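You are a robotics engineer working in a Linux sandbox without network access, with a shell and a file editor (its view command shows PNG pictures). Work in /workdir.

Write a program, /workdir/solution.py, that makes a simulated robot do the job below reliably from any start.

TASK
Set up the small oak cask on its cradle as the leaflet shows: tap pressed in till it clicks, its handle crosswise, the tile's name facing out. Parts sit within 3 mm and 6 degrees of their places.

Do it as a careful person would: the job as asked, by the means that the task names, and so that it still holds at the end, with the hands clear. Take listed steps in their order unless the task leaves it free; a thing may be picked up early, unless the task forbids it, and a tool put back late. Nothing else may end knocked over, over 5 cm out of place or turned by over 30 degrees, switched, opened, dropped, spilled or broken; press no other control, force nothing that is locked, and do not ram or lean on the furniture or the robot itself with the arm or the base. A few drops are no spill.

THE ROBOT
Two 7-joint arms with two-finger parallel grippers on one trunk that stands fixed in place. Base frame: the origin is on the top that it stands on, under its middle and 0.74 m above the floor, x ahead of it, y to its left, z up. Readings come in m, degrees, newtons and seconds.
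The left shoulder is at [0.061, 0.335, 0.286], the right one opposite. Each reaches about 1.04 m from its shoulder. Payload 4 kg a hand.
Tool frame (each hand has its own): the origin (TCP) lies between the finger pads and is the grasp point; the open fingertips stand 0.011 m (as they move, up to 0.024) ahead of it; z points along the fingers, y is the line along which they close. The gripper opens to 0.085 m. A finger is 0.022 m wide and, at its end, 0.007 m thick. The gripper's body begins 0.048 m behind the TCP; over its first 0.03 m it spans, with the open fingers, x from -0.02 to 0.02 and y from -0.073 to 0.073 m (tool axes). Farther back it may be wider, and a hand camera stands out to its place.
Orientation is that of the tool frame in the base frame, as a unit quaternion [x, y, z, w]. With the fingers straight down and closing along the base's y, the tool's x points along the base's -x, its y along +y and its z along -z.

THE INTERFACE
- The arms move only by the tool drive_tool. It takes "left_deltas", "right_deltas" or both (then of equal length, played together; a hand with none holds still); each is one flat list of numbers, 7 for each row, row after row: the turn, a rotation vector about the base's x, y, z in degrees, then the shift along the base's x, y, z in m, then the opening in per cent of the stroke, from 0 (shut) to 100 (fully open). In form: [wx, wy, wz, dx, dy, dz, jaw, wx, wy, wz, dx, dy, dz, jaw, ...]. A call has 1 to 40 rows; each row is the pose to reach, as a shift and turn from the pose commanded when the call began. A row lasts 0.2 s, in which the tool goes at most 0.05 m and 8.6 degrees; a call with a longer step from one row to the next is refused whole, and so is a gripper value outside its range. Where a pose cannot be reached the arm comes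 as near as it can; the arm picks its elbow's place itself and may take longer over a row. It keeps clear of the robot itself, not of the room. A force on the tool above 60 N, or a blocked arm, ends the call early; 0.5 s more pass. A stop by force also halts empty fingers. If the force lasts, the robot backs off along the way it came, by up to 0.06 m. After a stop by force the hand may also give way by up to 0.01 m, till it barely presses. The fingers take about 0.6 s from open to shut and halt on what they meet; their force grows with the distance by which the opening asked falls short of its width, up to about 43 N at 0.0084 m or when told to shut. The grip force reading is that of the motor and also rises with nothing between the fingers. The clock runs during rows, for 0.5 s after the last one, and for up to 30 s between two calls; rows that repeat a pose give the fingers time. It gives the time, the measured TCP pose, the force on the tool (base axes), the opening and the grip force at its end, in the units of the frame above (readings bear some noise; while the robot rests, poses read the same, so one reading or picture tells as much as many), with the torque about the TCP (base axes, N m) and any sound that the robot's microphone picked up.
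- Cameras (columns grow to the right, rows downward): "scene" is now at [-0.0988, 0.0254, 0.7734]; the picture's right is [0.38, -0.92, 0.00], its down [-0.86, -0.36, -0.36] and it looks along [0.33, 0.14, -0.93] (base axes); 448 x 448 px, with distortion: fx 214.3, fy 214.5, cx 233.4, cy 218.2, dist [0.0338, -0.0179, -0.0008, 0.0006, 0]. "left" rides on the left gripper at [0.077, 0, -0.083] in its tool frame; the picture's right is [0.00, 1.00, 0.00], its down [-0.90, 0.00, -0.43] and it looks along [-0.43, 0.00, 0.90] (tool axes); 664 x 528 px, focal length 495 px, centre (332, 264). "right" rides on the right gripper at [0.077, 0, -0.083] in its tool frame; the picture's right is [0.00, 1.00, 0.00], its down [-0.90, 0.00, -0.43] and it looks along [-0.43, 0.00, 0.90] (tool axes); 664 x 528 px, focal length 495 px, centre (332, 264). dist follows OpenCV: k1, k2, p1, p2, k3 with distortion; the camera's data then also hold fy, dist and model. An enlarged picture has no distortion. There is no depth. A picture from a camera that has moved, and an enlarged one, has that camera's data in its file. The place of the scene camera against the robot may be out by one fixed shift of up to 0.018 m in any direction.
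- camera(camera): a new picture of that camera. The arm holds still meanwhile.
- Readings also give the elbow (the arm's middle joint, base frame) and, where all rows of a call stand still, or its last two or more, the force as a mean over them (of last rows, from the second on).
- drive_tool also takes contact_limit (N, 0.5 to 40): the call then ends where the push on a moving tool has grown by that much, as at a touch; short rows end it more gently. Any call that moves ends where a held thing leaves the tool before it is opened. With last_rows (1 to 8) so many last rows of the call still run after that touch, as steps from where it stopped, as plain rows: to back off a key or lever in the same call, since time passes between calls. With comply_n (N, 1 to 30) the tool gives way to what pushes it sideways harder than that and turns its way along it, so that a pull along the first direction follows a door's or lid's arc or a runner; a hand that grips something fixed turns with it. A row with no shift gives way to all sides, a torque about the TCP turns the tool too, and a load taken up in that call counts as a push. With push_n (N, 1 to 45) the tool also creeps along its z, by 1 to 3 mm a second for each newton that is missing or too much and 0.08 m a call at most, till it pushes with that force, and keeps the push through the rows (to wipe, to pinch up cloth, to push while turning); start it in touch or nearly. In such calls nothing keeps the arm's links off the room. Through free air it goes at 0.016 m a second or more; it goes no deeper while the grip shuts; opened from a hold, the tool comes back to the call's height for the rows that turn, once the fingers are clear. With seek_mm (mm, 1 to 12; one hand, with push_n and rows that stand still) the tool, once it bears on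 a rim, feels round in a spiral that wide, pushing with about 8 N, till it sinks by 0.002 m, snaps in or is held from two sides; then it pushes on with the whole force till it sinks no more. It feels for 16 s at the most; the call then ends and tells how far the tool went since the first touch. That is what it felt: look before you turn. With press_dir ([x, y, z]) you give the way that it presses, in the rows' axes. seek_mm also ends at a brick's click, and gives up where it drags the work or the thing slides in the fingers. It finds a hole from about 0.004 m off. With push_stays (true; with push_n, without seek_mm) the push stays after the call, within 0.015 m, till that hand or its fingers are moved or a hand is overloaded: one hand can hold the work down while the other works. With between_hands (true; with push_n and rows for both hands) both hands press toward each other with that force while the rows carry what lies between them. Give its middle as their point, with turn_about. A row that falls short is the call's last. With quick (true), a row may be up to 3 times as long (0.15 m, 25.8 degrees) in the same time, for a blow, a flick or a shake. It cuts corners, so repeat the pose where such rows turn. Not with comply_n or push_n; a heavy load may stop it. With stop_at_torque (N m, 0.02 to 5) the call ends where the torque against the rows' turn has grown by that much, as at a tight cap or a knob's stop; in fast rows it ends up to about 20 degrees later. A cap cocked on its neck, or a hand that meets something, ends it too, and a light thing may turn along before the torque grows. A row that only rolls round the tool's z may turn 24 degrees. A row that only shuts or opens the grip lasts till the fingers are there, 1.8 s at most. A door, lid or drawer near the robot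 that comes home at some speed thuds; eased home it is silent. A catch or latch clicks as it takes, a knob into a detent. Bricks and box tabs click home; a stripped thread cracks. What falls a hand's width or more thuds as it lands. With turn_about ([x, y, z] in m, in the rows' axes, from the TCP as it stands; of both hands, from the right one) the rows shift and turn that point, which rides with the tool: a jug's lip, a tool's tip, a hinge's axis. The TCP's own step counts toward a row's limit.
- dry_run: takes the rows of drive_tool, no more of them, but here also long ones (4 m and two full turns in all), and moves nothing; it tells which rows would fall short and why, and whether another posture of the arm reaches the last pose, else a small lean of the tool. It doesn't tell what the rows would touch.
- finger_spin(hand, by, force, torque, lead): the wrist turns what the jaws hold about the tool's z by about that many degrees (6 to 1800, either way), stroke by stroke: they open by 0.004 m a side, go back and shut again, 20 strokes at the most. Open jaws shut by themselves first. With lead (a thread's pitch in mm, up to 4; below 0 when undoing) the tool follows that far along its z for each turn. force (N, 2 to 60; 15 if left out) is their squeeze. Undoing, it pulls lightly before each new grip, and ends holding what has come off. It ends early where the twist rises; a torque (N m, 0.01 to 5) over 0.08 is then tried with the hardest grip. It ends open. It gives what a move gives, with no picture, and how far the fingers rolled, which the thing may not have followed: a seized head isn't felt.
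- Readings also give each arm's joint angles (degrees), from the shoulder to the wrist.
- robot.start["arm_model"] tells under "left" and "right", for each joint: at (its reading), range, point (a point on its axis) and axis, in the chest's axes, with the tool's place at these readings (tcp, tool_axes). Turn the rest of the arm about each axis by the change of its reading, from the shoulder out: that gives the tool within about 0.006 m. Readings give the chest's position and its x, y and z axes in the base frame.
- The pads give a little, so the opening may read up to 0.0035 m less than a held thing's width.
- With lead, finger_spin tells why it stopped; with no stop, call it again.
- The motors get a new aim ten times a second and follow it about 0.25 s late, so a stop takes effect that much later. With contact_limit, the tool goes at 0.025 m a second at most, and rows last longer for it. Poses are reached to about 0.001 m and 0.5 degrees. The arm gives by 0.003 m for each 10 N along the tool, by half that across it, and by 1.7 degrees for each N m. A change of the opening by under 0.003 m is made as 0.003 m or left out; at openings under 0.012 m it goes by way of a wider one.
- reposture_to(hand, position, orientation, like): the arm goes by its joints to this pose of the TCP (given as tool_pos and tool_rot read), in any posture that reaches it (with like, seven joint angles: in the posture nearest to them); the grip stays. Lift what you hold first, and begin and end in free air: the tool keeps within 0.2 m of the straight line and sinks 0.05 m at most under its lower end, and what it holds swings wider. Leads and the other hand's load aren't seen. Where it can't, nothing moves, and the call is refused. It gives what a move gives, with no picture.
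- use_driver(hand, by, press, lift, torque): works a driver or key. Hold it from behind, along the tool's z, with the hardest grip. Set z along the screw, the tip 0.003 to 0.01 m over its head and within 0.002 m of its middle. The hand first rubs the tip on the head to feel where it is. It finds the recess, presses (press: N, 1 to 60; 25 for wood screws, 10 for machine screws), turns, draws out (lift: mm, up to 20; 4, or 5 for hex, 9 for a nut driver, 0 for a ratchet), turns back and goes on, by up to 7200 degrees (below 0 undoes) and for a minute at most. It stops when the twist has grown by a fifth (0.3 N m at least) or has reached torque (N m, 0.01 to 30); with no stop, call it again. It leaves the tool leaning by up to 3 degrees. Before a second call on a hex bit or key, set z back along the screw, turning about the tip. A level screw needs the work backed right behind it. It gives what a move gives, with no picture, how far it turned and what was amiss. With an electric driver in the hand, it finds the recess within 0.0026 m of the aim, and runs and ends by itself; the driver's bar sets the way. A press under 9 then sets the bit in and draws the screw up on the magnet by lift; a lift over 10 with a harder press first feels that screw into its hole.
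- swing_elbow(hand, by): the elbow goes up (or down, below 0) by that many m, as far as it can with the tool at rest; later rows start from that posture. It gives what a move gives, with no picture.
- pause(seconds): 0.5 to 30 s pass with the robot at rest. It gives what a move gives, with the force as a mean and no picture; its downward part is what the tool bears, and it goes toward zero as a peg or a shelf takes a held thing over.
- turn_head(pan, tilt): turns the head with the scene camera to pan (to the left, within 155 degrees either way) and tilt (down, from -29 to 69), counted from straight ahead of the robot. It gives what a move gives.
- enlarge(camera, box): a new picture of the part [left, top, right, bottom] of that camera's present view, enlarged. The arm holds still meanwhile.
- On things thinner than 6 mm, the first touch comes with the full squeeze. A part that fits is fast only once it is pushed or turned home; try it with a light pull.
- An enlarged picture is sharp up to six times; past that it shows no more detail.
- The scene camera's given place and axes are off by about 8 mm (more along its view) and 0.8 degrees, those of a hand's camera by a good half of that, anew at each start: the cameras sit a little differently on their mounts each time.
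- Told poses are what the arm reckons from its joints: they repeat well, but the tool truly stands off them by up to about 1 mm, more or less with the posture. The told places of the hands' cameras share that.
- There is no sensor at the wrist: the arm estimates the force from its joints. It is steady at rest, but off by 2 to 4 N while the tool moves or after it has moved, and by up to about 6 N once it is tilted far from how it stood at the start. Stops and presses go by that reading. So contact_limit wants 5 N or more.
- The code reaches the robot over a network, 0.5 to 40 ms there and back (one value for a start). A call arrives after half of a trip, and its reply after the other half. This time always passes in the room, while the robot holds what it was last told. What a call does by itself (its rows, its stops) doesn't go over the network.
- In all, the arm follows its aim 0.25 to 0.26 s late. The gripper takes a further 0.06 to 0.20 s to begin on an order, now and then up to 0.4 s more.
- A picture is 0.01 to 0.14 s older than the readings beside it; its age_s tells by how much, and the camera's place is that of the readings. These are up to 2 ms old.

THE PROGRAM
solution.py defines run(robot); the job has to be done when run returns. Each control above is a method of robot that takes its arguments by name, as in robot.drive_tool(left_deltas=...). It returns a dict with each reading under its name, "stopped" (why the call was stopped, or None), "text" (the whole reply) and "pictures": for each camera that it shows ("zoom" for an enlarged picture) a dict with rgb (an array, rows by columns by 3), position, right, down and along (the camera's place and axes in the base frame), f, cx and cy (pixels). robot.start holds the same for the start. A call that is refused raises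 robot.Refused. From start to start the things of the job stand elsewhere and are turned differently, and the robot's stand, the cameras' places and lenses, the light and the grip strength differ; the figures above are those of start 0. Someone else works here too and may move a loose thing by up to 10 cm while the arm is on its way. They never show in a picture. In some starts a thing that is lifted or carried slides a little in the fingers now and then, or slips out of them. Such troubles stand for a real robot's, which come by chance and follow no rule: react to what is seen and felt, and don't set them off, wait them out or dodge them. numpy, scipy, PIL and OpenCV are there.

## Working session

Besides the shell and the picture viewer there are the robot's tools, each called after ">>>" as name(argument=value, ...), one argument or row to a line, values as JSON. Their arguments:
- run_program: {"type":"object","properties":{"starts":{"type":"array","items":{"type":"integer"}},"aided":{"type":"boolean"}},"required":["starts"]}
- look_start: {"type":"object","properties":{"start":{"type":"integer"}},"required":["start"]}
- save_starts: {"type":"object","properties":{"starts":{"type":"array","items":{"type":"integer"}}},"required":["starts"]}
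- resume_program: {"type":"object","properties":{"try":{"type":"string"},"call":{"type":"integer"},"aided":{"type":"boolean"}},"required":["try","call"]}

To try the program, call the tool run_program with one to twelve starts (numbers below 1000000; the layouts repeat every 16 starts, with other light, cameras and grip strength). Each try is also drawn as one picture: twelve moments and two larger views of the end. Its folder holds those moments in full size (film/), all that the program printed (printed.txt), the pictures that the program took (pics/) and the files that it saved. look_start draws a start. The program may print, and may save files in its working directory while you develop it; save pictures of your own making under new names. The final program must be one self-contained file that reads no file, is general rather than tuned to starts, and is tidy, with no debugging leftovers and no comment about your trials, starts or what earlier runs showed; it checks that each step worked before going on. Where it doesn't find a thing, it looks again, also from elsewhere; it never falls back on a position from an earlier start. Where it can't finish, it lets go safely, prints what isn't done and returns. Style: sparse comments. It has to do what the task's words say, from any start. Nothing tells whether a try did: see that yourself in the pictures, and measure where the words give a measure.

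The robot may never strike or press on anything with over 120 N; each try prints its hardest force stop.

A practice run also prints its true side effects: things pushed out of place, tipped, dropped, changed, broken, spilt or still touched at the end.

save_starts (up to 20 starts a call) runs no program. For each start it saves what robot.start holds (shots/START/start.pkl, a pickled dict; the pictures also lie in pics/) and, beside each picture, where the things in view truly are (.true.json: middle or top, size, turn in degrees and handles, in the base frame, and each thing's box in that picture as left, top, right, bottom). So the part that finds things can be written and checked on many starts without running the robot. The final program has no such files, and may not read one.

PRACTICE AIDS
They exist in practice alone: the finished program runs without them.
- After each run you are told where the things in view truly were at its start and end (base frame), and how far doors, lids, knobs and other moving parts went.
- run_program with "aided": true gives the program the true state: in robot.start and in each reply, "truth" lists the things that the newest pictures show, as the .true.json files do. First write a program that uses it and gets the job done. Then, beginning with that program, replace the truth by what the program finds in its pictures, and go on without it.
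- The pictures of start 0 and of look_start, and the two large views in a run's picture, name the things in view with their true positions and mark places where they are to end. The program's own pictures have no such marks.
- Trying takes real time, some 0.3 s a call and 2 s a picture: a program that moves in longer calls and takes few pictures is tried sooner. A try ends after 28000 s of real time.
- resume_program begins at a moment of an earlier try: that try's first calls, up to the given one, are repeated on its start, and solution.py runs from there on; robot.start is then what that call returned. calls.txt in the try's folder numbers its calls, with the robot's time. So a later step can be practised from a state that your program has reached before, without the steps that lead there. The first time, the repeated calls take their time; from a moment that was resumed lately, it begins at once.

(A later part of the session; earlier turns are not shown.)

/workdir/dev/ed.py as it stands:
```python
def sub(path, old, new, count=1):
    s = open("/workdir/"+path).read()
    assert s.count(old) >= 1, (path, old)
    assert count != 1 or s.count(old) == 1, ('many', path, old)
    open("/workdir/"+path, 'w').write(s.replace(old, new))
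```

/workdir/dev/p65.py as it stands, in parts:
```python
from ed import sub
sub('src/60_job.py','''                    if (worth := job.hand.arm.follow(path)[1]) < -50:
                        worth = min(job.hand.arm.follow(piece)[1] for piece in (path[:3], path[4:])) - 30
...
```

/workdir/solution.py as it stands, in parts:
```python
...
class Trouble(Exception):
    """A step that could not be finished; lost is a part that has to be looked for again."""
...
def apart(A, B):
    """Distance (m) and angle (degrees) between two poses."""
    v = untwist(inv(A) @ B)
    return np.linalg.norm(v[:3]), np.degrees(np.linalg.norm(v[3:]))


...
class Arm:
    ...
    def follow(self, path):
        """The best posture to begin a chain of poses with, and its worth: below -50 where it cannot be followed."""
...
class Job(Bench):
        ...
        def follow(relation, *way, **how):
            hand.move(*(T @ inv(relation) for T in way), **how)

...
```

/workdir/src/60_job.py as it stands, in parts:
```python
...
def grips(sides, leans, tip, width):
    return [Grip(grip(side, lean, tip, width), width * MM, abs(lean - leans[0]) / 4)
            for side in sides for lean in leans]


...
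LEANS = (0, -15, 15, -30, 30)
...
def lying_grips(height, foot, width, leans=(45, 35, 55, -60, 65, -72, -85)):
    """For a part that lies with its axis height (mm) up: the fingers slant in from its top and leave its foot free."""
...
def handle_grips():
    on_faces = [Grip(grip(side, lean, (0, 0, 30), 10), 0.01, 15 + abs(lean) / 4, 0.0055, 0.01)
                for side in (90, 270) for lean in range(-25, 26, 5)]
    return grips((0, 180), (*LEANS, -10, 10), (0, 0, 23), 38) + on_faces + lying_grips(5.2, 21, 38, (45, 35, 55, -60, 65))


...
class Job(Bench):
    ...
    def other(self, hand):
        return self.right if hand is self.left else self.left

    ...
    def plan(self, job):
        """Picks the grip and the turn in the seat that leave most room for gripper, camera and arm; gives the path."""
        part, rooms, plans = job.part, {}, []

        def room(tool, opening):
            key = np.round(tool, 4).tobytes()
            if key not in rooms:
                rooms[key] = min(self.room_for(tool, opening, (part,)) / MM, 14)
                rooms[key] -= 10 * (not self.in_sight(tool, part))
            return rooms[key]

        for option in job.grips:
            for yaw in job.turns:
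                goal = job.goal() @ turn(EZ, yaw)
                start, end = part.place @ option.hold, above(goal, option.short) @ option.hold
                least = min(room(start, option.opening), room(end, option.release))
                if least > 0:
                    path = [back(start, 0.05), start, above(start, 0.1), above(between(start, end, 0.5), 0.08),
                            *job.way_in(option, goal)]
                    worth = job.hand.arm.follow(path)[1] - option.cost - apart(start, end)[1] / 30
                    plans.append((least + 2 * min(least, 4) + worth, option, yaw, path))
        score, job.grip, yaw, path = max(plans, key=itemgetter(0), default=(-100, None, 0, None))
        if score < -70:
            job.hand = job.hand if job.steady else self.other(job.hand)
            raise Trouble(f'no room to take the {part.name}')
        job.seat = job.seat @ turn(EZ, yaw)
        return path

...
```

```bash
cd /workdir && cat src/00_geom.py src/10_shape.py src/20_parts.py
```

```text
"""Sets up the table cask: tile, cup, cask, tap, handle, bung and vent peg, in the leaflet's order."""
from contextlib import suppress
from dataclasses import dataclass
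from functools import cached_property
from operator import itemgetter

import cv2
import numpy as np
from scipy.spatial import cKDTree
from scipy.spatial.transform import Rotation

MM = 0.001
EX, EY, EZ = np.eye(3)


class Trouble(Exception):
    """A step that could not be finished; lost is a part that has to be looked for again."""
    lost = None


class Missing(Trouble):
    def __init__(self, part):
        super().__init__(f'the {part.name} is not where it was expected')
        self.lost = None if part.held else part


# ---------------------------------------------------------------- poses

def unit(v):
    v = np.asarray(v, float)
    return v / np.linalg.norm(v, axis=-1, keepdims=True)


def pose(R=None, p=(0, 0, 0)):
    T = np.eye(4)
    T[:3, :3] = np.eye(3) if R is None else R
    T[:3, 3] = p
    return T


def shift(*p):
    return pose(None, np.ravel(p))


def turn(axis, degrees):
    return pose(Rotation.from_rotvec(unit(axis) * degrees, degrees=True).as_matrix())


def twist(v):
    return pose(Rotation.from_rotvec(v[3:]).as_matrix(), v[:3])


def untwist(T):
    return np.r_[T[:3, 3], Rotation.from_matrix(T[:3, :3]).as_rotvec()]


def inv(T):
    return pose(T[:3, :3].T, -T[:3, :3].T @ T[:3, 3])


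def adjoint(T):
    R = T[:3, :3]
    return np.block([[R, np.cross(T[:3, 3], R.T).T], [0 * R, R]])


def carry(T, P):
    return np.asarray(P, float) @ T[:3, :3].T + T[:3, 3]


def frame(z, x, p=(0, 0, 0)):
    z = unit(z)
    x = unit(x - z * np.dot(x, z))
    return pose(np.column_stack([x, np.cross(z, x), z]), p)


def flat(x, y, yaw=0.0, z=0.0):
    return shift(x, y, z) @ turn(EZ, yaw)


def yaw_of(T):
    return np.degrees(np.arctan2(T[1, 0], T[0, 0]))


def angle(a, b):
    return np.degrees(np.arccos(np.clip(unit(a) @ unit(b), -1, 1)))


def apart(A, B):
    """Distance (m) and angle (degrees) between two poses."""
    v = untwist(inv(A) @ B)
    return np.linalg.norm(v[:3]), np.degrees(np.linalg.norm(v[3:]))


def between(A, B, t):
    w = Rotation.from_matrix(B[:3, :3] @ A[:3, :3].T).as_rotvec()
    return pose(Rotation.from_rotvec(w * t).as_matrix() @ A[:3, :3], A[:3, 3] + t * (B[:3, 3] - A[:3, 3]))


def interpolate(way, step, swing):
    """Poses along way, at most step (m) and swing (degrees) apart, and closer at either end."""
    marks = np.r_[0, np.cumsum([max(d / step, a / swing, 1e-6) for d, a in map(apart, way, way[1:])])]
    speed = np.ones(int(np.ceil(marks[-1])) + 2 * (marks[-1] > 1))
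    speed[[0, -1]] = 0.5
    rows = []
    for s in np.interp(np.cumsum(speed) / speed.sum() * marks[-1], marks, range(len(way))):
        i = min(int(s), len(way) - 2)
        rows.append(between(way[i], way[i + 1], s - i))
    return rows


# ---------------------------------------------------------------- shapes (sizes in mm)

class Shape:
    """A part's edges and volume, in its own frame."""

    def __init__(self, spacing):
        self.spacing = spacing
        self.curves, self.cones, self.solids, self.hollows = [], [], [], []

    def count(self, length):
        return max(2, int(length / self.spacing))

    def path(self, *corners, closed=False):
        corners = np.array(corners + corners[:1] * closed, float)
        for a, b in zip(corners, corners[1:]):
            n = self.count(np.linalg.norm(b - a))
            self.curves.append((np.linspace(a, b, 2 * n + 1)[1::2] * MM, np.tile(unit(b - a), (n, 1))))

    def arc(self, at, radius, height, first=0, last=360):
        n = self.count(radius * np.radians(last - first))
        a = np.radians(np.linspace(first, last, 2 * n + 1)[1::2])
        P = np.c_[radius * np.cos(a), radius * np.sin(a), np.full(n, height)]
        self.curves.append((carry(at, P * MM), np.c_[-np.sin(a), np.cos(a), 0 * a] @ at[:3, :3].T))

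    def prism(self, outline, low, high, at=np.eye(4), hollow=False, edges='lhs'):
        """A convex outline (anticlockwise) drawn out along z; edges at its low and high end and its sides."""
        xy = np.array(outline, float)
        normal = unit(np.roll(xy, -1, 0) - xy) @ [[0, -1], [1, 0]]
        reach = (normal * xy).sum(1)

        def depth(P):
            Q = carry(inv(at), P) / MM
            return np.minimum((reach - Q[:, :2] @ normal.T).min(1), np.minimum(Q[:, 2] - low, high - Q[:, 2]))

        (self.hollows if hollow else self.solids).append(depth)
        ends = [carry(at, np.c_[xy, np.full(len(xy), z)] * MM) / MM for z in (low, high)]
        for key, end in zip('lh', ends):
            if key in edges:
                self.path(*end, closed=True)
        if 's' in edges:
            for a, b in zip(*ends):
                self.path(a, b)

    def box(self, x, y, z, **how):
        self.prism([(x[0], y[0]), (x[1], y[0]), (x[1], y[1]), (x[0], y[1])], *z, **how)

    def lathe(self, profile, rings=(), at=np.eye(4), hollow=False):
        """A profile of (radius, height) turned about z; rings are the corners that show as circles."""
        r, z = np.array(profile, float).T

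        def depth(P):
            Q = carry(inv(at), P) / MM
            side = np.interp(Q[:, 2], z, r) - np.hypot(Q[:, 0], Q[:, 1])
            return np.minimum(side, np.minimum(Q[:, 2] - z[0], z[-1] - Q[:, 2]))

        (self.hollows if hollow else self.solids).append(depth)
        for i in rings:
            self.arc(at, r[i], z[i])
        for i in range(len(r) - 1):
            if not hollow and z[i + 1] - z[i] > 1.5:
                n = self.count(z[i + 1] - z[i])
                self.cones.append((at, r[i] * MM, z[i] * MM, r[i + 1] * MM, z[i + 1] * MM, n))

    def depth(self, P):
        """How many mm each point lies inside the part; below 0 outside."""
        d = np.max([f(P) for f in self.solids], axis=0)
        for f in self.hollows:
            d = np.minimum(d, -f(P))
        return d

    def edges(self, eye):
        """Points and directions of the creases, and of the outline as it is seen from eye."""
        curves = list(self.curves)
        for at, r0, z0, r1, z1, n in self.cones:
            e = carry(inv(at), eye)
            cosine = (r0 + (r1 - r0) / (z1 - z0) * (e[2] - z0)) / max(np.hypot(e[0], e[1]), 1e-6)
            if abs(cosine) < 0.97:
                for a in np.arctan2(e[1], e[0]) + np.arccos(cosine) * np.array([1, -1]):
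                    A, B = carry(at, [[r * np.cos(a), r * np.sin(a), z] for r, z in ((r0, z0), (r1, z1))])
                    curves.append((np.linspace(A, B, 2 * n + 1)[1::2], np.tile(unit(B - A), (n, 1))))
        return np.vstack([c[0] for c in curves]), np.vstack([c[1] for c in curves])

    def finish(self):
        P = np.vstack([self.edges(eye)[0] for eye in (EX + 0.1 * EY, EY + 0.1 * EZ, EZ + 0.1 * EX)])
        self.low, self.high = P.min(0) - 0.004, P.max(0) + 0.004
        return self

    def hides(self, eye, P):
        """Which points the part hides from eye."""
        ray = unit(eye - P)
        with np.errstate(divide='ignore', invalid='ignore'):
            bounds = (np.array([self.low, self.high])[:, None] - P) / ray
        near = np.maximum(np.nanmax(bounds.min(0), axis=1), 0.0008)
        far = np.minimum(np.nanmin(bounds.max(0), axis=1), np.linalg.norm(eye - P, axis=1))
        hidden = far > near
        if hidden.any():
            t = near[hidden, None] + (far - near)[hidden, None] * np.linspace(0, 1, 32) ** 2
            Q = P[hidden, None] + t[..., None] * ray[hidden, None]
            hidden[hidden] = (self.depth(Q.reshape(-1, 3)).reshape(t.shape) > 0.15).any(1)
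        return hidden


ALONG_X = frame(EX, EY)
ALONG_Y = frame(EY, EZ)


# ---------------------------------------------------------------- the parts, as the leaflet draws them

def cradle_shape():
    """Origin: the bench under the seated cask's middle; x to the slot, y to the ring."""
    s = Shape(5)
    s.box((-60.5, 101.5), (-94, 159.8), (0, 10.8))
    s.box((78.1, 97.9), (-35.8, 35.8), (10.8, 24), edges='hs')
    s.box((-5.3, 5.3), (-36, 36), (10.8, 40.5), edges='h')
    saddle = shift(0, 0, 0.1185) @ ALONG_Y
    s.lathe([(60, -60), (60, 60)], at=saddle, hollow=True)
    for near, far in ((36, 50), (-50, -36)):
        s.box((-56, 56), (near, far), (10.8, 83), edges='s')
        for side in (1, -1):
            s.path((48 * side, near, 83), (56 * side, near, 83), (56 * side, far, 83), (48 * side, far, 83))
        for y in (near, far):
            s.arc(saddle, 60, y, 128, 232)
    s.spacing = 3
    s.box((83.2, 92.8), (-29, 29), (10.8, 24.01), hollow=True, edges='h')
    for radius in (24.4, 28.2):
        s.arc(shift(0, 0.1163, 0), radius, 15.5)
    return s.finish()


def belly(y):
    return 62 - 10.1 * (y / 80) ** 2


def cask_shape(holes_only=False):
    """Origin: its middle; y to the tap hole, z to the bung hole."""
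    s = Shape(5)
    s.lathe([(belly(y), y) for y in np.linspace(-80, 80, 11)], (0, 10), ALONG_Y)
    for y in (22, 32, 62, 75, -22, -32, -62, -75):
        s.arc(ALONG_Y, belly(y) + 0.3, y)
    s.lathe([(44.8, 65.7), (44.8, 80), (44.8, 120)], (0, 1), ALONG_Y, True)
    s.lathe([(44.8, -120), (44.8, -80), (44.8, -65.7)], (1, 2), ALONG_Y, True)
    s.finish()
    if holes_only:
        s.curves, s.cones = [], []
    s.spacing = 1.5
    s.arc(np.eye(4), 11, 61.6)
    s.arc(shift(0, 0, -0.0265) @ ALONG_Y, 7.4, 65.7)
    return s


def holder_shape(length):
    s = Shape(5)
    s.box((-length / 2, length / 2), (-35, 35), (0, 24))
    return s.finish()


def tile_shape():
    """Origin: the middle of its foot; the name faces -y."""
    s = Shape(2)
    s.prism([(0, -26.8), (1.8, -28.1), (40, -28.1), (40, 28.1), (1.8, 28.1), (0, 26.8)], -4.05, 4.05, ALONG_Y)
    return s.finish()


def cup_shape():
    s = Shape(3)
    s.lathe([(21.4, 0), (23.8, 3.2), (23.9, 6.9), (28, 30)], (0, 1, 2, 3))
    s.lathe([(19.5, 5.5), (24.4, 30.01)], (0, 1), hollow=True)
    return s.finish()


def tap_shape():
    """Origin: the middle of its block; x to the tip, z to the handle's hole."""
    s = Shape(2)
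    s.box((-12, 12.5), (-11.8, 11.8), (-12, 11.4))
    shank = [(10.2, 12.5), (9.1, 42.3), (10.9, 46.7), (10.9, 50.8), (7.3, 50.81), (7.3, 64.7), (5.6, 68.9)]
    s.lathe(shank, (3, 6), ALONG_X)
    s.lathe([(5, -28), (5, -12)], (0,))
    s.spacing = 1.2
    s.lathe([(5.4, -6.3), (5.4, 10.5), (5.9, 11.41)], (0, 2), hollow=True)
    return s.finish()


def handle_shape():
    """Origin: its foot; the bar runs along y."""
    s = Shape(2)
    half = [(8, 22), (19, 30), (19, 40), (15, 44)]
    s.prism(half + [(-y, z) for y, z in half[::-1]], -5, 5, ALONG_X)
    s.lathe([(3.7, 0), (5.2, 3.1), (5.2, 22)], (0,))
    return s.finish()


def bung_shape():
    s = Shape(2)
    s.lathe([(8.5, 0), (10.6, 4.3), (10.6, 16), (13.6, 23.3), (13.6, 34)], (0, 3, 4))
    s.spacing = 1.2
    s.arc(np.eye(4), 4.4, 34)
    return s.finish()


def peg_shape():
    s = Shape(1.2)
    s.lathe([(1.95, 0), (3.2, 3.3), (3.2, 18.5), (6.35, 24), (6.35, 36), (4, 39)], (0, 5))
    return s.finish()


def fingertip(width):
    """How far the fingertips stand ahead of the TCP at this opening (both in m)."""
    def rise(w):
        return np.sqrt(0.057 ** 2 - (w / 2 - 0.005) ** 2)

    return 0.0111 + 0.0116 * (rise(width) - rise(0.085)) / (rise(0) - rise(0.085))


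def fingers(width):
    s = Shape(1.5)
    tip = fingertip(width) / MM
    for side in (1, -1):
        pad, seam, back = side * (width / MM / 2 + np.array([0.05, 1.55, 6.65]))
        s.path((11, seam, tip - 4.7), (11, seam, tip - 37.5), (11, back, tip - 37.5), (11, back, tip - 4.7))
        s.path((9.55, pad, tip - 1.4), (9.55, back, tip - 1.4))
        if width > 0.03:
            s.path((6.3, pad, tip), (-6.3, pad, tip))
            s.path((-11, pad, tip - 4.7), (-11, pad, tip - 30))
        s.box((-11, 11), sorted((pad, back)), (tip - 37.5, tip - 3), edges='')
        s.box((-8, 8), sorted((pad, back)), (tip - 37.5, tip), edges='')
        s.box((-7, 7), sorted((pad + 3 * side, pad + 16 * side)), (tip - 70, tip - 13), edges='')
    s.low, s.high = np.array([-0.012, -0.065, -0.06]), np.array([0.012, 0.065, 0.026])
    return s
```

```bash
cd /workdir && cat src/30_fit.py src/35_find.py; cat dev/hook.py
```

```text
# ---------------------------------------------------------------- fitting shapes to pictures

CAMERA = frame([-np.sin(np.radians(25.5)), 0, np.cos(np.radians(25.5))], EY, [0.077, 0, -0.083])


class Body:
    """Something with a pose to be found: T is the estimate, drawn toward prior by sigma (mm, degrees).

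    All three count in the frame of its parent: another body, a hand, or None for the base.
    """

    def __init__(self, shape, T, sigma=(1,) * 6, parent=None):
        self.shape = shape
        self.expect(parent, T, sigma)

    def expect(self, parent, T, sigma):
        self.parent, self.T, self.prior = parent, T, T
        self.sigma = np.r_[np.array(sigma[:3]) * MM, np.radians(sigma[3:])]

    @property
    def place(self):
        return self.parent.place @ self.T if self.parent else self.T

    @property
    def chain(self):
        return [*self.parent.chain, self] if isinstance(self.parent, Body) else [self]


class View:
    """One picture with its camera; mount is the camera's error on its mount, slack the arm's at this pose."""

    def __init__(self, picture, hand):
        self.rgb = np.ascontiguousarray(picture['rgb'][..., :3])
        self.soft = cv2.GaussianBlur(self.rgb.astype(np.float32), (0, 0), 0.7)
        self.f, self.centre = picture['f'], np.array([picture['cx'], picture['cy']]) - 0.5
        axes = np.column_stack([picture[k] for k in ('right', 'down', 'along')])
        self.told = pose(Rotation.from_matrix(axes).as_matrix(), picture['position'])
        self.hand, self.mount = hand, hand.mount
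        self.slack = Body(None, np.eye(4), (0.6, 0.6, 0.6, 0.12, 0.12, 0.12))
        self.fingers = Body(fingers(hand.width), np.eye(4), parent=hand)

    @property
    def tool(self):
        return self.told @ self.slack.T @ inv(CAMERA)

    @property
    def camera(self):
        return self.told @ self.slack.T @ self.mount.T

    def seen(self, body):
        """The body's pose in the camera's frame."""
        if body.parent is self.hand:
            return inv(self.camera) @ self.tool @ body.T
        return inv(self.camera) @ body.place

    def pixels(self, Q):
        return self.f * Q[..., :2] / np.maximum(Q[..., 2:], 1e-3) + self.centre

    def project(self, P):
        return self.pixels(carry(inv(self.camera), P))

    def inside(self, uv, border=3):
        return ((uv > border) & (uv < np.array(self.rgb.shape[1::-1]) - 1 - border)).all(-1)

    def outline(self, body, others=(), whole=False):
        """The body's visible edge points: in its frame, in the picture, their normals there, and how much each tells.

        All tell alike, but on a held part as much as they move when that slides, and less where they crowd together.
        """
        M = self.seen(body)
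        P, D = body.shape.edges(inv(M)[:3, 3])
        Q = carry(M, P)
        keep = (whole | self.inside(self.pixels(Q))) & (Q[:, 2] > 0.03)
        for other in {body} if whole and body.parent is not self.hand else {body, self.fingers, *others}:
            back = inv(self.seen(other))
            keep[keep] = ~other.shape.hides(back[:3, 3], carry(back, Q[keep]))
        P, Q, D = P[keep], Q[keep], D[keep] @ M[:3, :3].T
        uv = self.pixels(Q)
        along = self.pixels(Q + 1e-4 * D) - uv
        spread = np.linalg.norm(along, axis=1) * Q[:, 2] / (1e-4 * self.f)
        P, Q, uv, along, spread = (values[spread > 0.2] for values in (P, Q, uv, along, spread))
        normal = unit(along) @ [[0, 1], [-1, 0]]
        if body.parent is not self.hand:
            return P, uv, normal, np.ones(len(P))
        g = np.c_[normal, -(normal * Q[:, :2]).sum(1) / Q[:, 2]] @ CAMERA[:3, :3].T
        return P, uv, normal, (np.hypot(g[:, 0], g[:, 2]) + 0.1) * spread

    def profiles(self, uv, normal, steps):
        """Colours across each edge point."""
        grid = uv[:, None] + steps[:, None] * normal[:, None]
        side = 1.3 * normal[:, None, ::-1] * [1, -1]
        maps = [(grid + k * side).astype(np.float32) for k in (-1, 0, 1)]
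        return sum(cv2.remap(self.soft, m, None, cv2.INTER_LINEAR, borderMode=cv2.BORDER_REPLICATE) for m in maps) / 3

    @cached_property
    def warmth(self):
        """How much redder than the bench each pixel is."""
        ratio = np.log((self.soft[..., 0] + 4) / (self.soft[..., 2] + 4))
        pale = ratio[(ratio > -0.15) & (ratio < 0.55) & (self.soft[..., 1] > 0.5 * np.median(self.soft[..., 1]))]
        return cv2.blur(ratio - (np.median(pale) if pale.size else 0.25), (3, 3))

    @cached_property
    def ridges(self):
        """For eight directions, how clear an edge passes near each pixel."""
        gx, gy = (cv2.Sobel(np.sqrt(self.soft), cv2.CV_32F, *d, scale=1 / 8) for d in ((1, 0), (0, 1)))
        a, b = (gx * gx - gy * gy).sum(2), 2 * (gx * gy).sum(2)
        size = np.hypot(a, b) + 1e-9
        clear = size / (size + 0.2 ** 2)
        turns = np.arange(8) * np.pi / 4
        maps = [(clear * np.maximum((a * np.cos(t) + b * np.sin(t)) / size, 0) ** 2).astype(np.float32) for t in turns]
        return np.array([cv2.GaussianBlur(cv2.dilate(m, np.ones((5, 5))), (0, 0), 1.5) for m in maps])

    def sample(self, image, uv, *layer):
        u, v = np.moveaxis(np.clip(np.rint(uv).astype(int), 0, np.array(self.rgb.shape[1::-1]) - 1), -1, 0)
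        return image[(*layer, v, u)]

    def rate(self, body, shifts, points=80):
        """How well the body's edges would agree for each of these shifts (camera axes)."""
        M = self.seen(body)
        P, _, normal, telling = self.outline(body, whole=True)
        if len(P) < 12:
            return np.zeros(len(shifts))
        total = telling.cumsum()
        some = np.searchsorted(total, (np.arange(points) + 0.5) / points * total[-1])
        layer = np.rint(np.arctan2(normal[some, 1], normal[some, 0]) * 8 / np.pi).astype(int) % 8
        uv = self.pixels(carry(M, P[some]) + shifts[:, None])
        return np.where(self.inside(uv), self.sample(self.ridges, uv, layer), 0.25).mean(1)

    def edges_near(self, uv, normal, reach):
        """For each point, the offset of the likeliest edge within reach (pixels) and how clear it is, 0 to 1."""
        steps = np.arange(-2 * int(reach) - 3, 2 * int(reach) + 4) / 2
        colour = self.profiles(uv, normal, steps)
        slope = np.linalg.norm(colour[:, 2:] - colour[:, :-2], axis=2)
        before, here, after = slope[:, :-2], slope[:, 1:-1], slope[:, 2:]
        score = np.sqrt(here) * ((here >= before) & (here > after)) * np.exp(-(steps[2:-2] / reach) ** 2)
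        at = np.arange(len(uv)), score.argmax(1)
        bend = np.minimum(before[at] - 2 * here[at] + after[at], -1e-6)
        offset = steps[2:-2][at[1]] + np.clip(0.25 * (before[at] - after[at]) / bend, -0.25, 0.25)
        contrast = here[at] * np.sqrt(110 / (colour[:, 2:-2][at].mean(1) + 10))
        return offset, np.clip((contrast - 4) / 12, 0, 1) * (score[at] > 0)


def crowded(uv, normal):
    """Points with another edge of the model close beside them."""
    pairs = cKDTree(uv).query_pairs(5.0, output_type='ndarray')
    i, j = pairs.T
    across = np.abs(((uv[j] - uv[i]) * normal[i]).sum(1))
    close = (across > 1.0) & (across < 3.5) & (np.abs((normal[i] * normal[j]).sum(1)) > 0.9)
    return np.isin(np.arange(len(uv)), pairs[close])


def match(view, body, others, reach):
    P, uv, normal, _ = view.outline(body, others)
    if len(P) < 6:
        return None
    offset, clear = view.edges_near(uv, normal, reach)
    weight = clear * np.where(crowded(uv, normal), 0.15, 1)
    return P, uv + offset[:, None] * normal, normal, weight * min(1, 120 / max(weight.sum(), 1))


def linearise(view, body, P, target, normal):
    """Errors of matched points in pixels, and their slopes for a motion of the body and of the camera."""
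    M = view.seen(body)
    Q = carry(M, P)
    error = ((target - view.pixels(Q)) * normal).sum(1)
    g = view.f / Q[:, 2:] * np.c_[normal, -(normal * Q[:, :2]).sum(1) / Q[:, 2]]
    own = g @ M[:3, :3]
    return error, np.c_[own, np.cross(P, own)], -np.c_[g, np.cross(Q, g)]


def fit(pairs, free, others=(), reaches=(8, 5, 3, 2)):
    """Moves the free bodies (parts, mounts, slacks) till the edges agree for each pair of view and body."""
    column = {body: slice(6 * i, 6 * i + 6) for i, body in enumerate(free)}
    size = 6 * len(column)
    for reach in reaches:
        found = [(view, body, match(view, body, others, reach)) for view, body in pairs]
        for scale in (0.6 * reach, 0.35 * reach, 0.25 * reach):
            H, b = np.zeros((size, size)), np.zeros(size)
            for body, c in column.items():
                root = np.kron(np.eye(2), body.T[:3, :3]) / body.sigma[:, None]
                H[c, c] += root.T @ root
                b[c] += root.T @ root @ untwist(inv(body.T) @ body.prior)
            for view, body, matched in found:
                if matched is None:
                    continue
                error, by_body, by_camera = linearise(view, body, *matched[:3])
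                weight = matched[3] / (1 + (error / scale) ** 2) ** 2
                J = np.zeros((len(error), size))
                slopes = {link: by_body @ adjoint(inv(body.place) @ link.place) for link in body.chain}
                slopes.update({view.mount: by_camera, view.slack: by_camera * (body.parent is not view.hand)})
                for what in slopes.keys() & column.keys():
                    J[:, column[what]] = slopes[what]
                H += J.T @ (J * weight[:, None])
                b += J.T @ (weight * error)
            step = np.linalg.solve(H, b)
            for body, c in column.items():
                body.T = body.T @ twist(step[c])


def agreement(view, body, others=()):
    """The share of the body's visible edge points that lie on an edge of the picture."""
    _, uv, normal, telling = view.outline(body, others)
    if len(uv) < 12:
        return 0.0
    offset, clear = view.edges_near(uv, normal, 3)
    return np.average((np.abs(offset) < 1.3) & (clear > 0.1), weights=telling)


# ---------------------------------------------------------------- finding things

HELD = (0.6, 0.3, 1.2, 1, 1.2, 1)
LOOSE = (1.5, 1.5, 2, 3, 3, 3)
ENDS = (np.eye(4), turn(EZ, 180))


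def grid(*axes):
    return np.stack(np.meshgrid(*axes, indexing='ij'), -1).reshape(-1, len(axes))


def seat_camera(view):
    """Finds the camera's place on its mount from the fingers in the picture."""
    steps = np.arange(-14, 14.1, 0.8) * MM
    shifts = grid(steps, steps, steps)
    view.mount.T = shift(-shifts[view.rate(view.fingers, shifts, 60).argmax()])
    fit([(view, view.fingers)], [view.mount], reaches=(4, 3, 2))


def lock_on(view, body, others):
    """Fits one body from where it is expected, else from the best start nearby; gives its agreement."""
    def settle(T, reaches):
        body.T = T
        fit([(view, body)], [body], others, reaches)
        return agreement(view, body, others), body.T

    expected = body.T
    best = settle(expected, (8, 5, 3))
    if best[0] < 0.8 and len(view.outline(body, others)[0]) > 30:
        body.T = expected
        steps = np.arange(-0.012, 0.012, 0.003 * max(view.seen(body)[2, 3], 0.1))
        shifts = grid(steps, steps, [0])
        starts = [shift(shifts[view.rate(body, shifts).argmax()] @ view.seen(body)[:3, :3])]
        starts += [turn(axis, degrees) for axis in np.eye(3)[body.sigma[3:] > 0.1] for degrees in (-8, 8)]
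        score, T = max((settle(expected @ start, (5, 3, 3)) for start in starts), key=itemgetter(0))
        if score > best[0] + 0.12:
            best = score, T
    body.T = best[1]
    return best[0]


def follow_slide(view, body, others):
    """Fits a held part, which may have slid between the pads, most likely straight down; gives its agreement."""
    expected, down = body.T, -view.tool[2, :3]

    def doubt(shifts, degrees):
        sunk = np.maximum(shifts @ down, 0)
        return 20 * np.linalg.norm(shifts - np.multiply.outer(sunk, down), axis=-1) + 3 * sunk + degrees / 70

    def settle(T, sigma=HELD, reaches=(4, 3, 2)):
        body.expect(view.hand, T, sigma)
        fit([(view, body)], [body], others, reaches)
        moved, score = body.T @ inv(expected), agreement(view, body, others)
        return score - doubt(moved[:3, 3], apart(moved, np.eye(4))[1]), score, body.T

    shifts, guesses = grid(np.arange(-15, 15, 0.6), [0], np.arange(-5, 22, 0.6)) * MM, []
    for tilt in range(-16, 17, 2):
        body.T = turn(EY, tilt) @ expected
        rating = view.rate(body, shifts @ CAMERA[:3, :3]) - doubt(shifts, abs(tilt)) / 2
        guesses.append((rating.max(), shift(shifts[rating.argmax()]) @ body.T))
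    starts = [expected, *(T for _, T in sorted(guesses, key=itemgetter(0))[-5:])]
    _, score, T = max(map(settle, starts), key=itemgetter(0))
    if score < 0.5:
        starts = [shift(0, 0, z * MM) @ turn(EX, roll) @ expected for z in range(-44, 10, 4) for roll in (0, -6, 6)]
        _, *best = max((settle(start, LOOSE, (8, 5, 3, 2)) for start in starts), key=itemgetter(1))
        score, T = best if best[0] > 0.65 else (score, T)
    body.expect(view.hand, T, HELD)
    return score


def follow_sag(view, body, others):
    """Fits a part that hangs from the other hand, and may have swung down about its own x; gives its agreement."""
    expected, results = body.T, []
    for degrees in range(0, -20, -6):
        body.T = body.prior = turn(expected[:3, 0], degrees) @ expected
        results.append((lock_on(view, body, others), body.T))
        if results[-1][0] > 0.75:
            break
    score, body.T = max(results, key=itemgetter(0))
    body.prior = body.T
    return score


def tint(view, body, warmth, others):
    """Near 1 where the body's edges have its colour on one side, as the edges of a shadow have not."""
    _, uv, normal, _ = view.outline(body, others)
    sides = view.sample(view.warmth, uv + 2.5 * np.array([normal, -normal]))
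    return min(1, ((sides > warmth[0]) & (sides < warmth[1])).any(0).sum() / max(0.9 * len(uv), 1))


def landings(view, spots, others):
    """The spots, raised where a holder stands there, and without those that the view cannot show."""
    for other in others:
        M = inv(other.place)
        spots[other.shape.depth(carry(M, spots + 0.02 * EZ)) > 0, 2] = 0.024
        spots = spots[~other.shape.hides(carry(M, view.camera[:3, 3]), carry(M, spots + 0.006 * EZ))]
    return spots


def search(view, part, rests, centre, radius, others=(), play=(5, 5, 2, 1, 1, 5)):
    """Looks for a part in one of its rest poses within radius of centre; gives its agreement and pose."""
    steps = np.arange(-radius, radius, 0.005 * view.camera[2, 3] + 0.0005)
    spots = grid(centre[0] + steps, centre[1] + steps, [0])
    middle = (part.shape.low + part.shape.high) / 2
    uv = view.project(spots + carry(rests[0], middle) * EZ)
    tinted = cv2.blur(((view.warmth > part.warmth[0]) & (view.warmth < part.warmth[1])).astype(np.float32), (15, 15))
    spots = landings(view, spots[view.inside(uv) & (view.sample(tinted, uv) > 0.2)], others)
    trial, guesses = Body(part.shape, np.eye(4)), []
    cells = np.floor((spots[:, :2] - centre[:2]) / 0.2 + 0.5)
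    for cell in np.unique(cells, axis=0):
        near = spots[(cells == cell).all(1)]
        mean = near.mean(0)
        for rest in rests:
            trial.T = shift(mean - carry(rest, middle) * [1, 1, 0]) @ rest
            rating = view.rate(trial, (near - mean) @ view.camera[:3, :3], 60)
            guesses.append((rating.max(), shift(near[rating.argmax()] - mean) @ trial.T))
    results = []
    for _, T in sorted(guesses, key=itemgetter(0))[-8:]:
        trial.expect(None, T, play)
        fit([(view, trial)], [trial], others, (8, 5, 3))
        shown = len(view.outline(trial, others)[0]) / max(len(view.outline(trial, whole=True)[0]), 1)
        score = agreement(view, trial, others) * (tint(view, trial, part.warmth, others) if part.falls else 1)
        results.append((score * min(1, shown / 0.8), trial.T))
    return max(results, key=itemgetter(0), default=(0.0, None))


def find_roll(view, cask):
    """Turns the cask's pose about its axis, and end for end, till its two holes agree with a view into one end."""
    holes = Body(cask_shape(holes_only=True), np.eye(4), parent=cask)

    def evidence(T):
        holes.T = T
        return (view.rate(holes, np.zeros((1, 3)))[0] - 0.75) * len(view.outline(holes)[0])

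    turns = [end @ turn(EY, degrees) for end in ENDS for degrees in range(-180, 180, 3)]
    cask.T = cask.prior = cask.T @ max(turns, key=evidence)


def printed(view, tile):
    """Whether the tile's -y face, which the view has to show, bears the name."""
    face = grid(np.arange(-20, 20, 0.5), [-4.05], np.arange(15, 33, 0.5)) * MM
    dark, light = np.percentile(view.sample(view.soft[..., 1], view.project(carry(tile.place, face))), (5, 80))
    return dark < 0.82 * light


def turned(rest, step, span=360, middle=0):
    return [turn(EZ, middle + yaw) @ rest for yaw in np.arange(-span / 2, span / 2, step)]


def toppled(height, tilt=0):
    """The poses of a small part on its side, with the middle of its foot height (mm) up and its top raised by tilt."""
    return turned(shift(0, 0, height * MM) @ turn(EY, tilt - 90), 10)


def tumbled():
    """The poses in which a cask may come to rest after a fall."""
    rests = []
    for tilt in range(0, 91, 10):
        sine, cosine = np.sin(np.radians(tilt)), np.cos(np.radians(tilt))
        for height in np.arange(max(0.066, 0.08 * sine + 0.056 * cosine), 0.126, 0.014):
            rests += turned(shift(0, 0, height) @ turn(EX, -tilt), 10 / max(cosine, 0.03), 360 if tilt else 180)
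    return rests


import pickle
np.set_printoptions(precision=2,suppress=True,linewidth=200)
TRUTH={}
_call=Hand.call
_n=[0]
def vec(T):
    v=untwist(T); return np.r_[v[:3]*1e3,np.degrees(v[3:])]
_log=open('log.txt','w')
_print=print
def log(*a):
    _print(*a,file=_log,flush=True)
def print(*a,**k):
    log('PRINT',*a); _print(*a)
def _logged(self,control,**a):
    try: r=_call(self,control,**a)
    except self.robot.Refused as e:
        log('REFUSED',control,self.name,e); raise
    for t in r.get('truth') or []: TRUTH[t['name']]=t
    _n[0]+=1
    if control in('camera','enlarge'):
        p=dict(next(iter(r['pictures'].values()))); p.update(hand=self.name,width=self.width,told=self.told,truth=dict(TRUTH),joints=self.read('joint angles'))
        p['rgb']=cv2.imencode('.png',p['rgb'])[1]
        pickle.dump(p,open(f'p{_n[0]:03d}.pkl','wb'))
    else:
        extra=[l for l in r['text'].split('\n') if not l.startswith(('time','left_','right_','chest','head pan','left joints','right joints','stopped'))]
        both=len([k for k in a if 'deltas' in k])>1
        log(f'  {_n[0]}',control[:5],self.name[0],np.round(self.told[:3,3]*1e3,1),*([np.round(np.array(r['right_tool_pos'])*1e3,1)] if both else []),'F',r['left_ft_force'],r['right_ft_force'],'w',round(self.width*1e3,1),'g',r.get(self.name+'_finger_force'),'J',np.round(self.read('joint angles')).astype(int),('STOP '+r['stopped'][:150]) if r['stopped'] else '',('UNLIKE '+str(np.round(a['like']))) if 'like' in a and np.abs(self.read('joint angles')-a['like'])[3:].max()>25 else '',' | '.join(extra)[:300])
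    return r
Hand.call=_logged
def _state(j):
    return {p.name:dict(T=p.T,prior=p.prior,sigma=p.sigma,parent=p.parent and p.parent.name) for p in j.parts}
_study=Bench.study
def _seen(self,v,*w):
    old={p:p.place for p in self.parts}; before=_state(self); bias=v.hand.bias
    s=_study(self,v,*w)
    log(f'{_n[0]} see',v.hand.name[0],'slack',vec(v.slack.T))
    for p,a in s.items():
        log(f'      {p.name} {a:.2f} moved',vec(inv(old[p])@p.place),('inhand '+str(vec(p.T)[:3])) if isinstance(p.parent,Hand) else ('seat '+str(vec(inv(p.prior)@p.T))) if p.parent else '')
    im=v.rgb[...,::-1].copy()
    for b in s:
        P,uv,n,_=v.outline(b,self.parts)
        if len(uv)==0: continue
        off,cl=v.edges_near(uv,n,3)
        for q,o,c in zip(uv,off,cl):
            cv2.circle(im,tuple(np.round(q*16).astype(int)),14,(0,255,0) if abs(o)<0.7 and c>0.1 else (0,255,255) if abs(o)<1.3 and c>.1 else (0,0,255),-1,cv2.LINE_AA,4)
    cv2.imwrite(f'v{_n[0]:03d}.jpg',im)
    pickle.dump(dict(mount=v.hand.mount.T,slack=v.slack.T,before=before,after=_state(self),wanted=[p.name for p in w],told={h.name:(h.told,h.bias) for h in (self.left,self.right)}),open(f's{_n[0]:03d}.pkl','wb'))
    return s
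Bench.study=_seen
def _wrap(name):
    f=getattr(Job,name)
    def g(self,*a,**k):
        what=a[0] if a else None
        tag=getattr(getattr(what,'part',what),'name','') if not isinstance(what,Hand) else ''
        log('==',name,tag,_n[0])
        if name in('fit_part','seat_cask','centre_cask','set_in','recover'): checkpoint(self,f'{_n[0]:03d}')
        try: r=f(self,*a,**k)
        except Trouble as e:
            log('!! TROUBLE in',name,e); raise
        if name=='plan':
            h=what.grip.hold; log('   plan: side',yaw_of(r[1]).round(),yaw_of(r[5]).round(),'lean',angle(h[:3,2],-EZ).round(),'roll',np.degrees(np.arcsin(h[2,1])).round())
        if name=='plan_cask': log('   slew',a[0].name,r and round(np.degrees(np.arcsin(-r[0][0,2]))),'rest',np.round(a[1][:3,3]*1e3),'slope',round(slope(a[1])),'yaw',round(yaw_of(a[1])))
        return r
    setattr(Job,name,g)
for _name in ('plan','plan_cask','take','set_in','press_home','fit_part','take_cask','seat_cask','hold_down','centre_cask','inspect','find_again','recover','read_tile','carry_cask','roll_cask','check_all','put_back','straighten','tell_ends'):
    if hasattr(Job,_name): _wrap(_name)

def checkpoint(j,tag):
    st=dict(n=_n[0],readings={k:v for k,v in j.readings.items() if k not in('pictures',)},parts=_state(j),held=j.held_down,
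      extra={p.name:(f.source,f.clicks,f.force) for p,f in j.fittings.items()},fittings={p.name:(f.seat,f.grip and vars(f.grip)) for p,f in j.fittings.items()},
      hands={h.name:dict(mount=h.mount.T,bias=h.bias,tare=h.tare,jaw=h.jaw) for h in (j.left,j.right)})
    pickle.dump(st,open(f'c{tag}.pkl','wb'))
def restore(robot,path=None):
    if path is None:
        import glob
        def near(f):
            r=pickle.load(open(f,'rb'))['readings']
            return sum(np.abs(np.subtract(r[k],robot.start[k])).sum() for k in ('left_joint angles','right_joint angles'))+abs(r['time']-robot.start['time'])/10
        path=min(sorted(glob.glob('/workdir/runs/0[2-9]*/c[0-9]*.pkl')),key=near); print('restoring',path[14:],round(near(path),1))
    st=pickle.load(open(path,'rb'))
    class R:
        def __getattr__(s,k): return getattr(robot,k)
    r=R(); r.start={**st['readings'],**robot.start}
    j=Job(r); _n[0]=st['n']; by={p.name:p for p in (*j.parts,j.left,j.right)}; j.held_down=st['held']
    for p in j.parts:
        d=st['parts'][p.name]
        for k in('T','prior','sigma'): setattr(p,k,d[k])
        p.parent=d['parent'] and by[d['parent']]
    for p,f in j.fittings.items():
        f.seat,g=st['fittings'][p.name]; f.grip=g and Grip(**g)
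        if 'extra' in st: f.source,f.clicks,f.force=st['extra'][p.name]
    for h in (j.left,j.right):
        d=st['hands'][h.name]; h.mount.T=d['mount']; h.bias=d['bias']; h.tare=d['tare']; h.jaw=d['jaw']
        if h.name+'_aim' in st['readings']: j.readings[h.name+'_aim']=st['readings'][h.name+'_aim']
    return j
```

```bash
cd /workdir && cat > dev/p66.py <<'EOF'
from ed import sub
sub('src/60_job.py', '''                    worth = job.hand.arm.follow(path)[1] - option.cost - apart(start, end)[1] / 30
                    plans.append((least + 2 * min(least, 4) + worth, option, yaw, path))
        score, job.grip, yaw, path = max(plans, key=itemgetter(0), default=(-100, None, 0, None))
        if score < -70:
            job.hand = job.hand if job.steady else self.other(job.hand)
            raise Trouble(f'no room to take the {part.name}')
''', '''                    if (worth := job.hand.arm.follow(path)[1]) > -50:
                        worth += least + 2 * min(least, 4) - option.cost - apart(start, end)[1] / 30
                        plans.append((worth, option, yaw, path))
        if not plans:
            job.hand = job.hand if job.steady else self.other(job.hand)
            raise Trouble(f'no room to take the {part.name}')
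        _, job.grip, yaw, path = max(plans, key=itemgetter(0))
''')
sub('src/60_job.py', '''    return grips((0, 180), (*LEANS, -10, 10), (0, 0, 23), 38) + on_faces + lying_grips(5.2, 21, 38, (45, 35, 55, -60, 65))
''', '''    on_ends = grips((0, 180), (*LEANS, -10, 10), (0, 0, 23), 38)
    return on_ends + on_faces + lying_grips(5.2, 21, 38, (45, 35, 55, -60, 65))
''')
EOF
PYTHONPATH=dev python3 dev/p66.py && awk 'length>120{print FILENAME": "FNR}' src/*.py; cp -r src dev/src_070; python3 dev/build.py dev/hook.py && tail -3 solution.py; cat dev/score.py
```

```text
        d=st['hands'][h.name]; h.mount.T=d['mount']; h.bias=d['bias']; h.tare=d['tare']; h.jaw=d['jaw']
        if h.name+'_aim' in st['readings']: j.readings[h.name+'_aim']=st['readings'][h.name+'_aim']
    return j
"""Paste-free scoring is not possible (truth is only in the tool's reply); this lists what the logs hold."""
import glob,sys,re
for f in sorted(glob.glob(f'runs/{sys.argv[1]}/log.txt')):
    L=open(f).read().split('\n'); out=[]; sec=''
    n=[int(m.group(1)) for l in L if (m:=re.match(r'\s*(\d+) ',l))][-1]
    ys=[float(l.split('seat [')[1].split()[1]) for i,l in enumerate(L) if l.startswith('      cask') and 'seat' in l and any(x.startswith('== inspect') for x in L[max(0,i-9):i])]
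    last={}
    for l in L:
        m=re.match(r'      (tile|cup|tap|handle|bung|vent peg) (\S+) moved.*seat \[(.*)\]',l)
        if m: v=[float(x) for x in m.group(3).split()]; last[m.group(1)]=f'{m.group(1)[:4]} {m.group(2)} {sum(x*x for x in v[:3])**.5:.1f}/{sum(x*x for x in v[3:])**.5:.1f}'
    print(f.split('/')[1],'calls',n,'y',ys,'|',', '.join(last.values()),'|',[l[6:70] for l in L if l.startswith('PRINT') and 'is set up' not in l],[l[:60] for l in L if 'STOP' in l or 'REFUSED' in l or 'out of reach' in l][:4])
```

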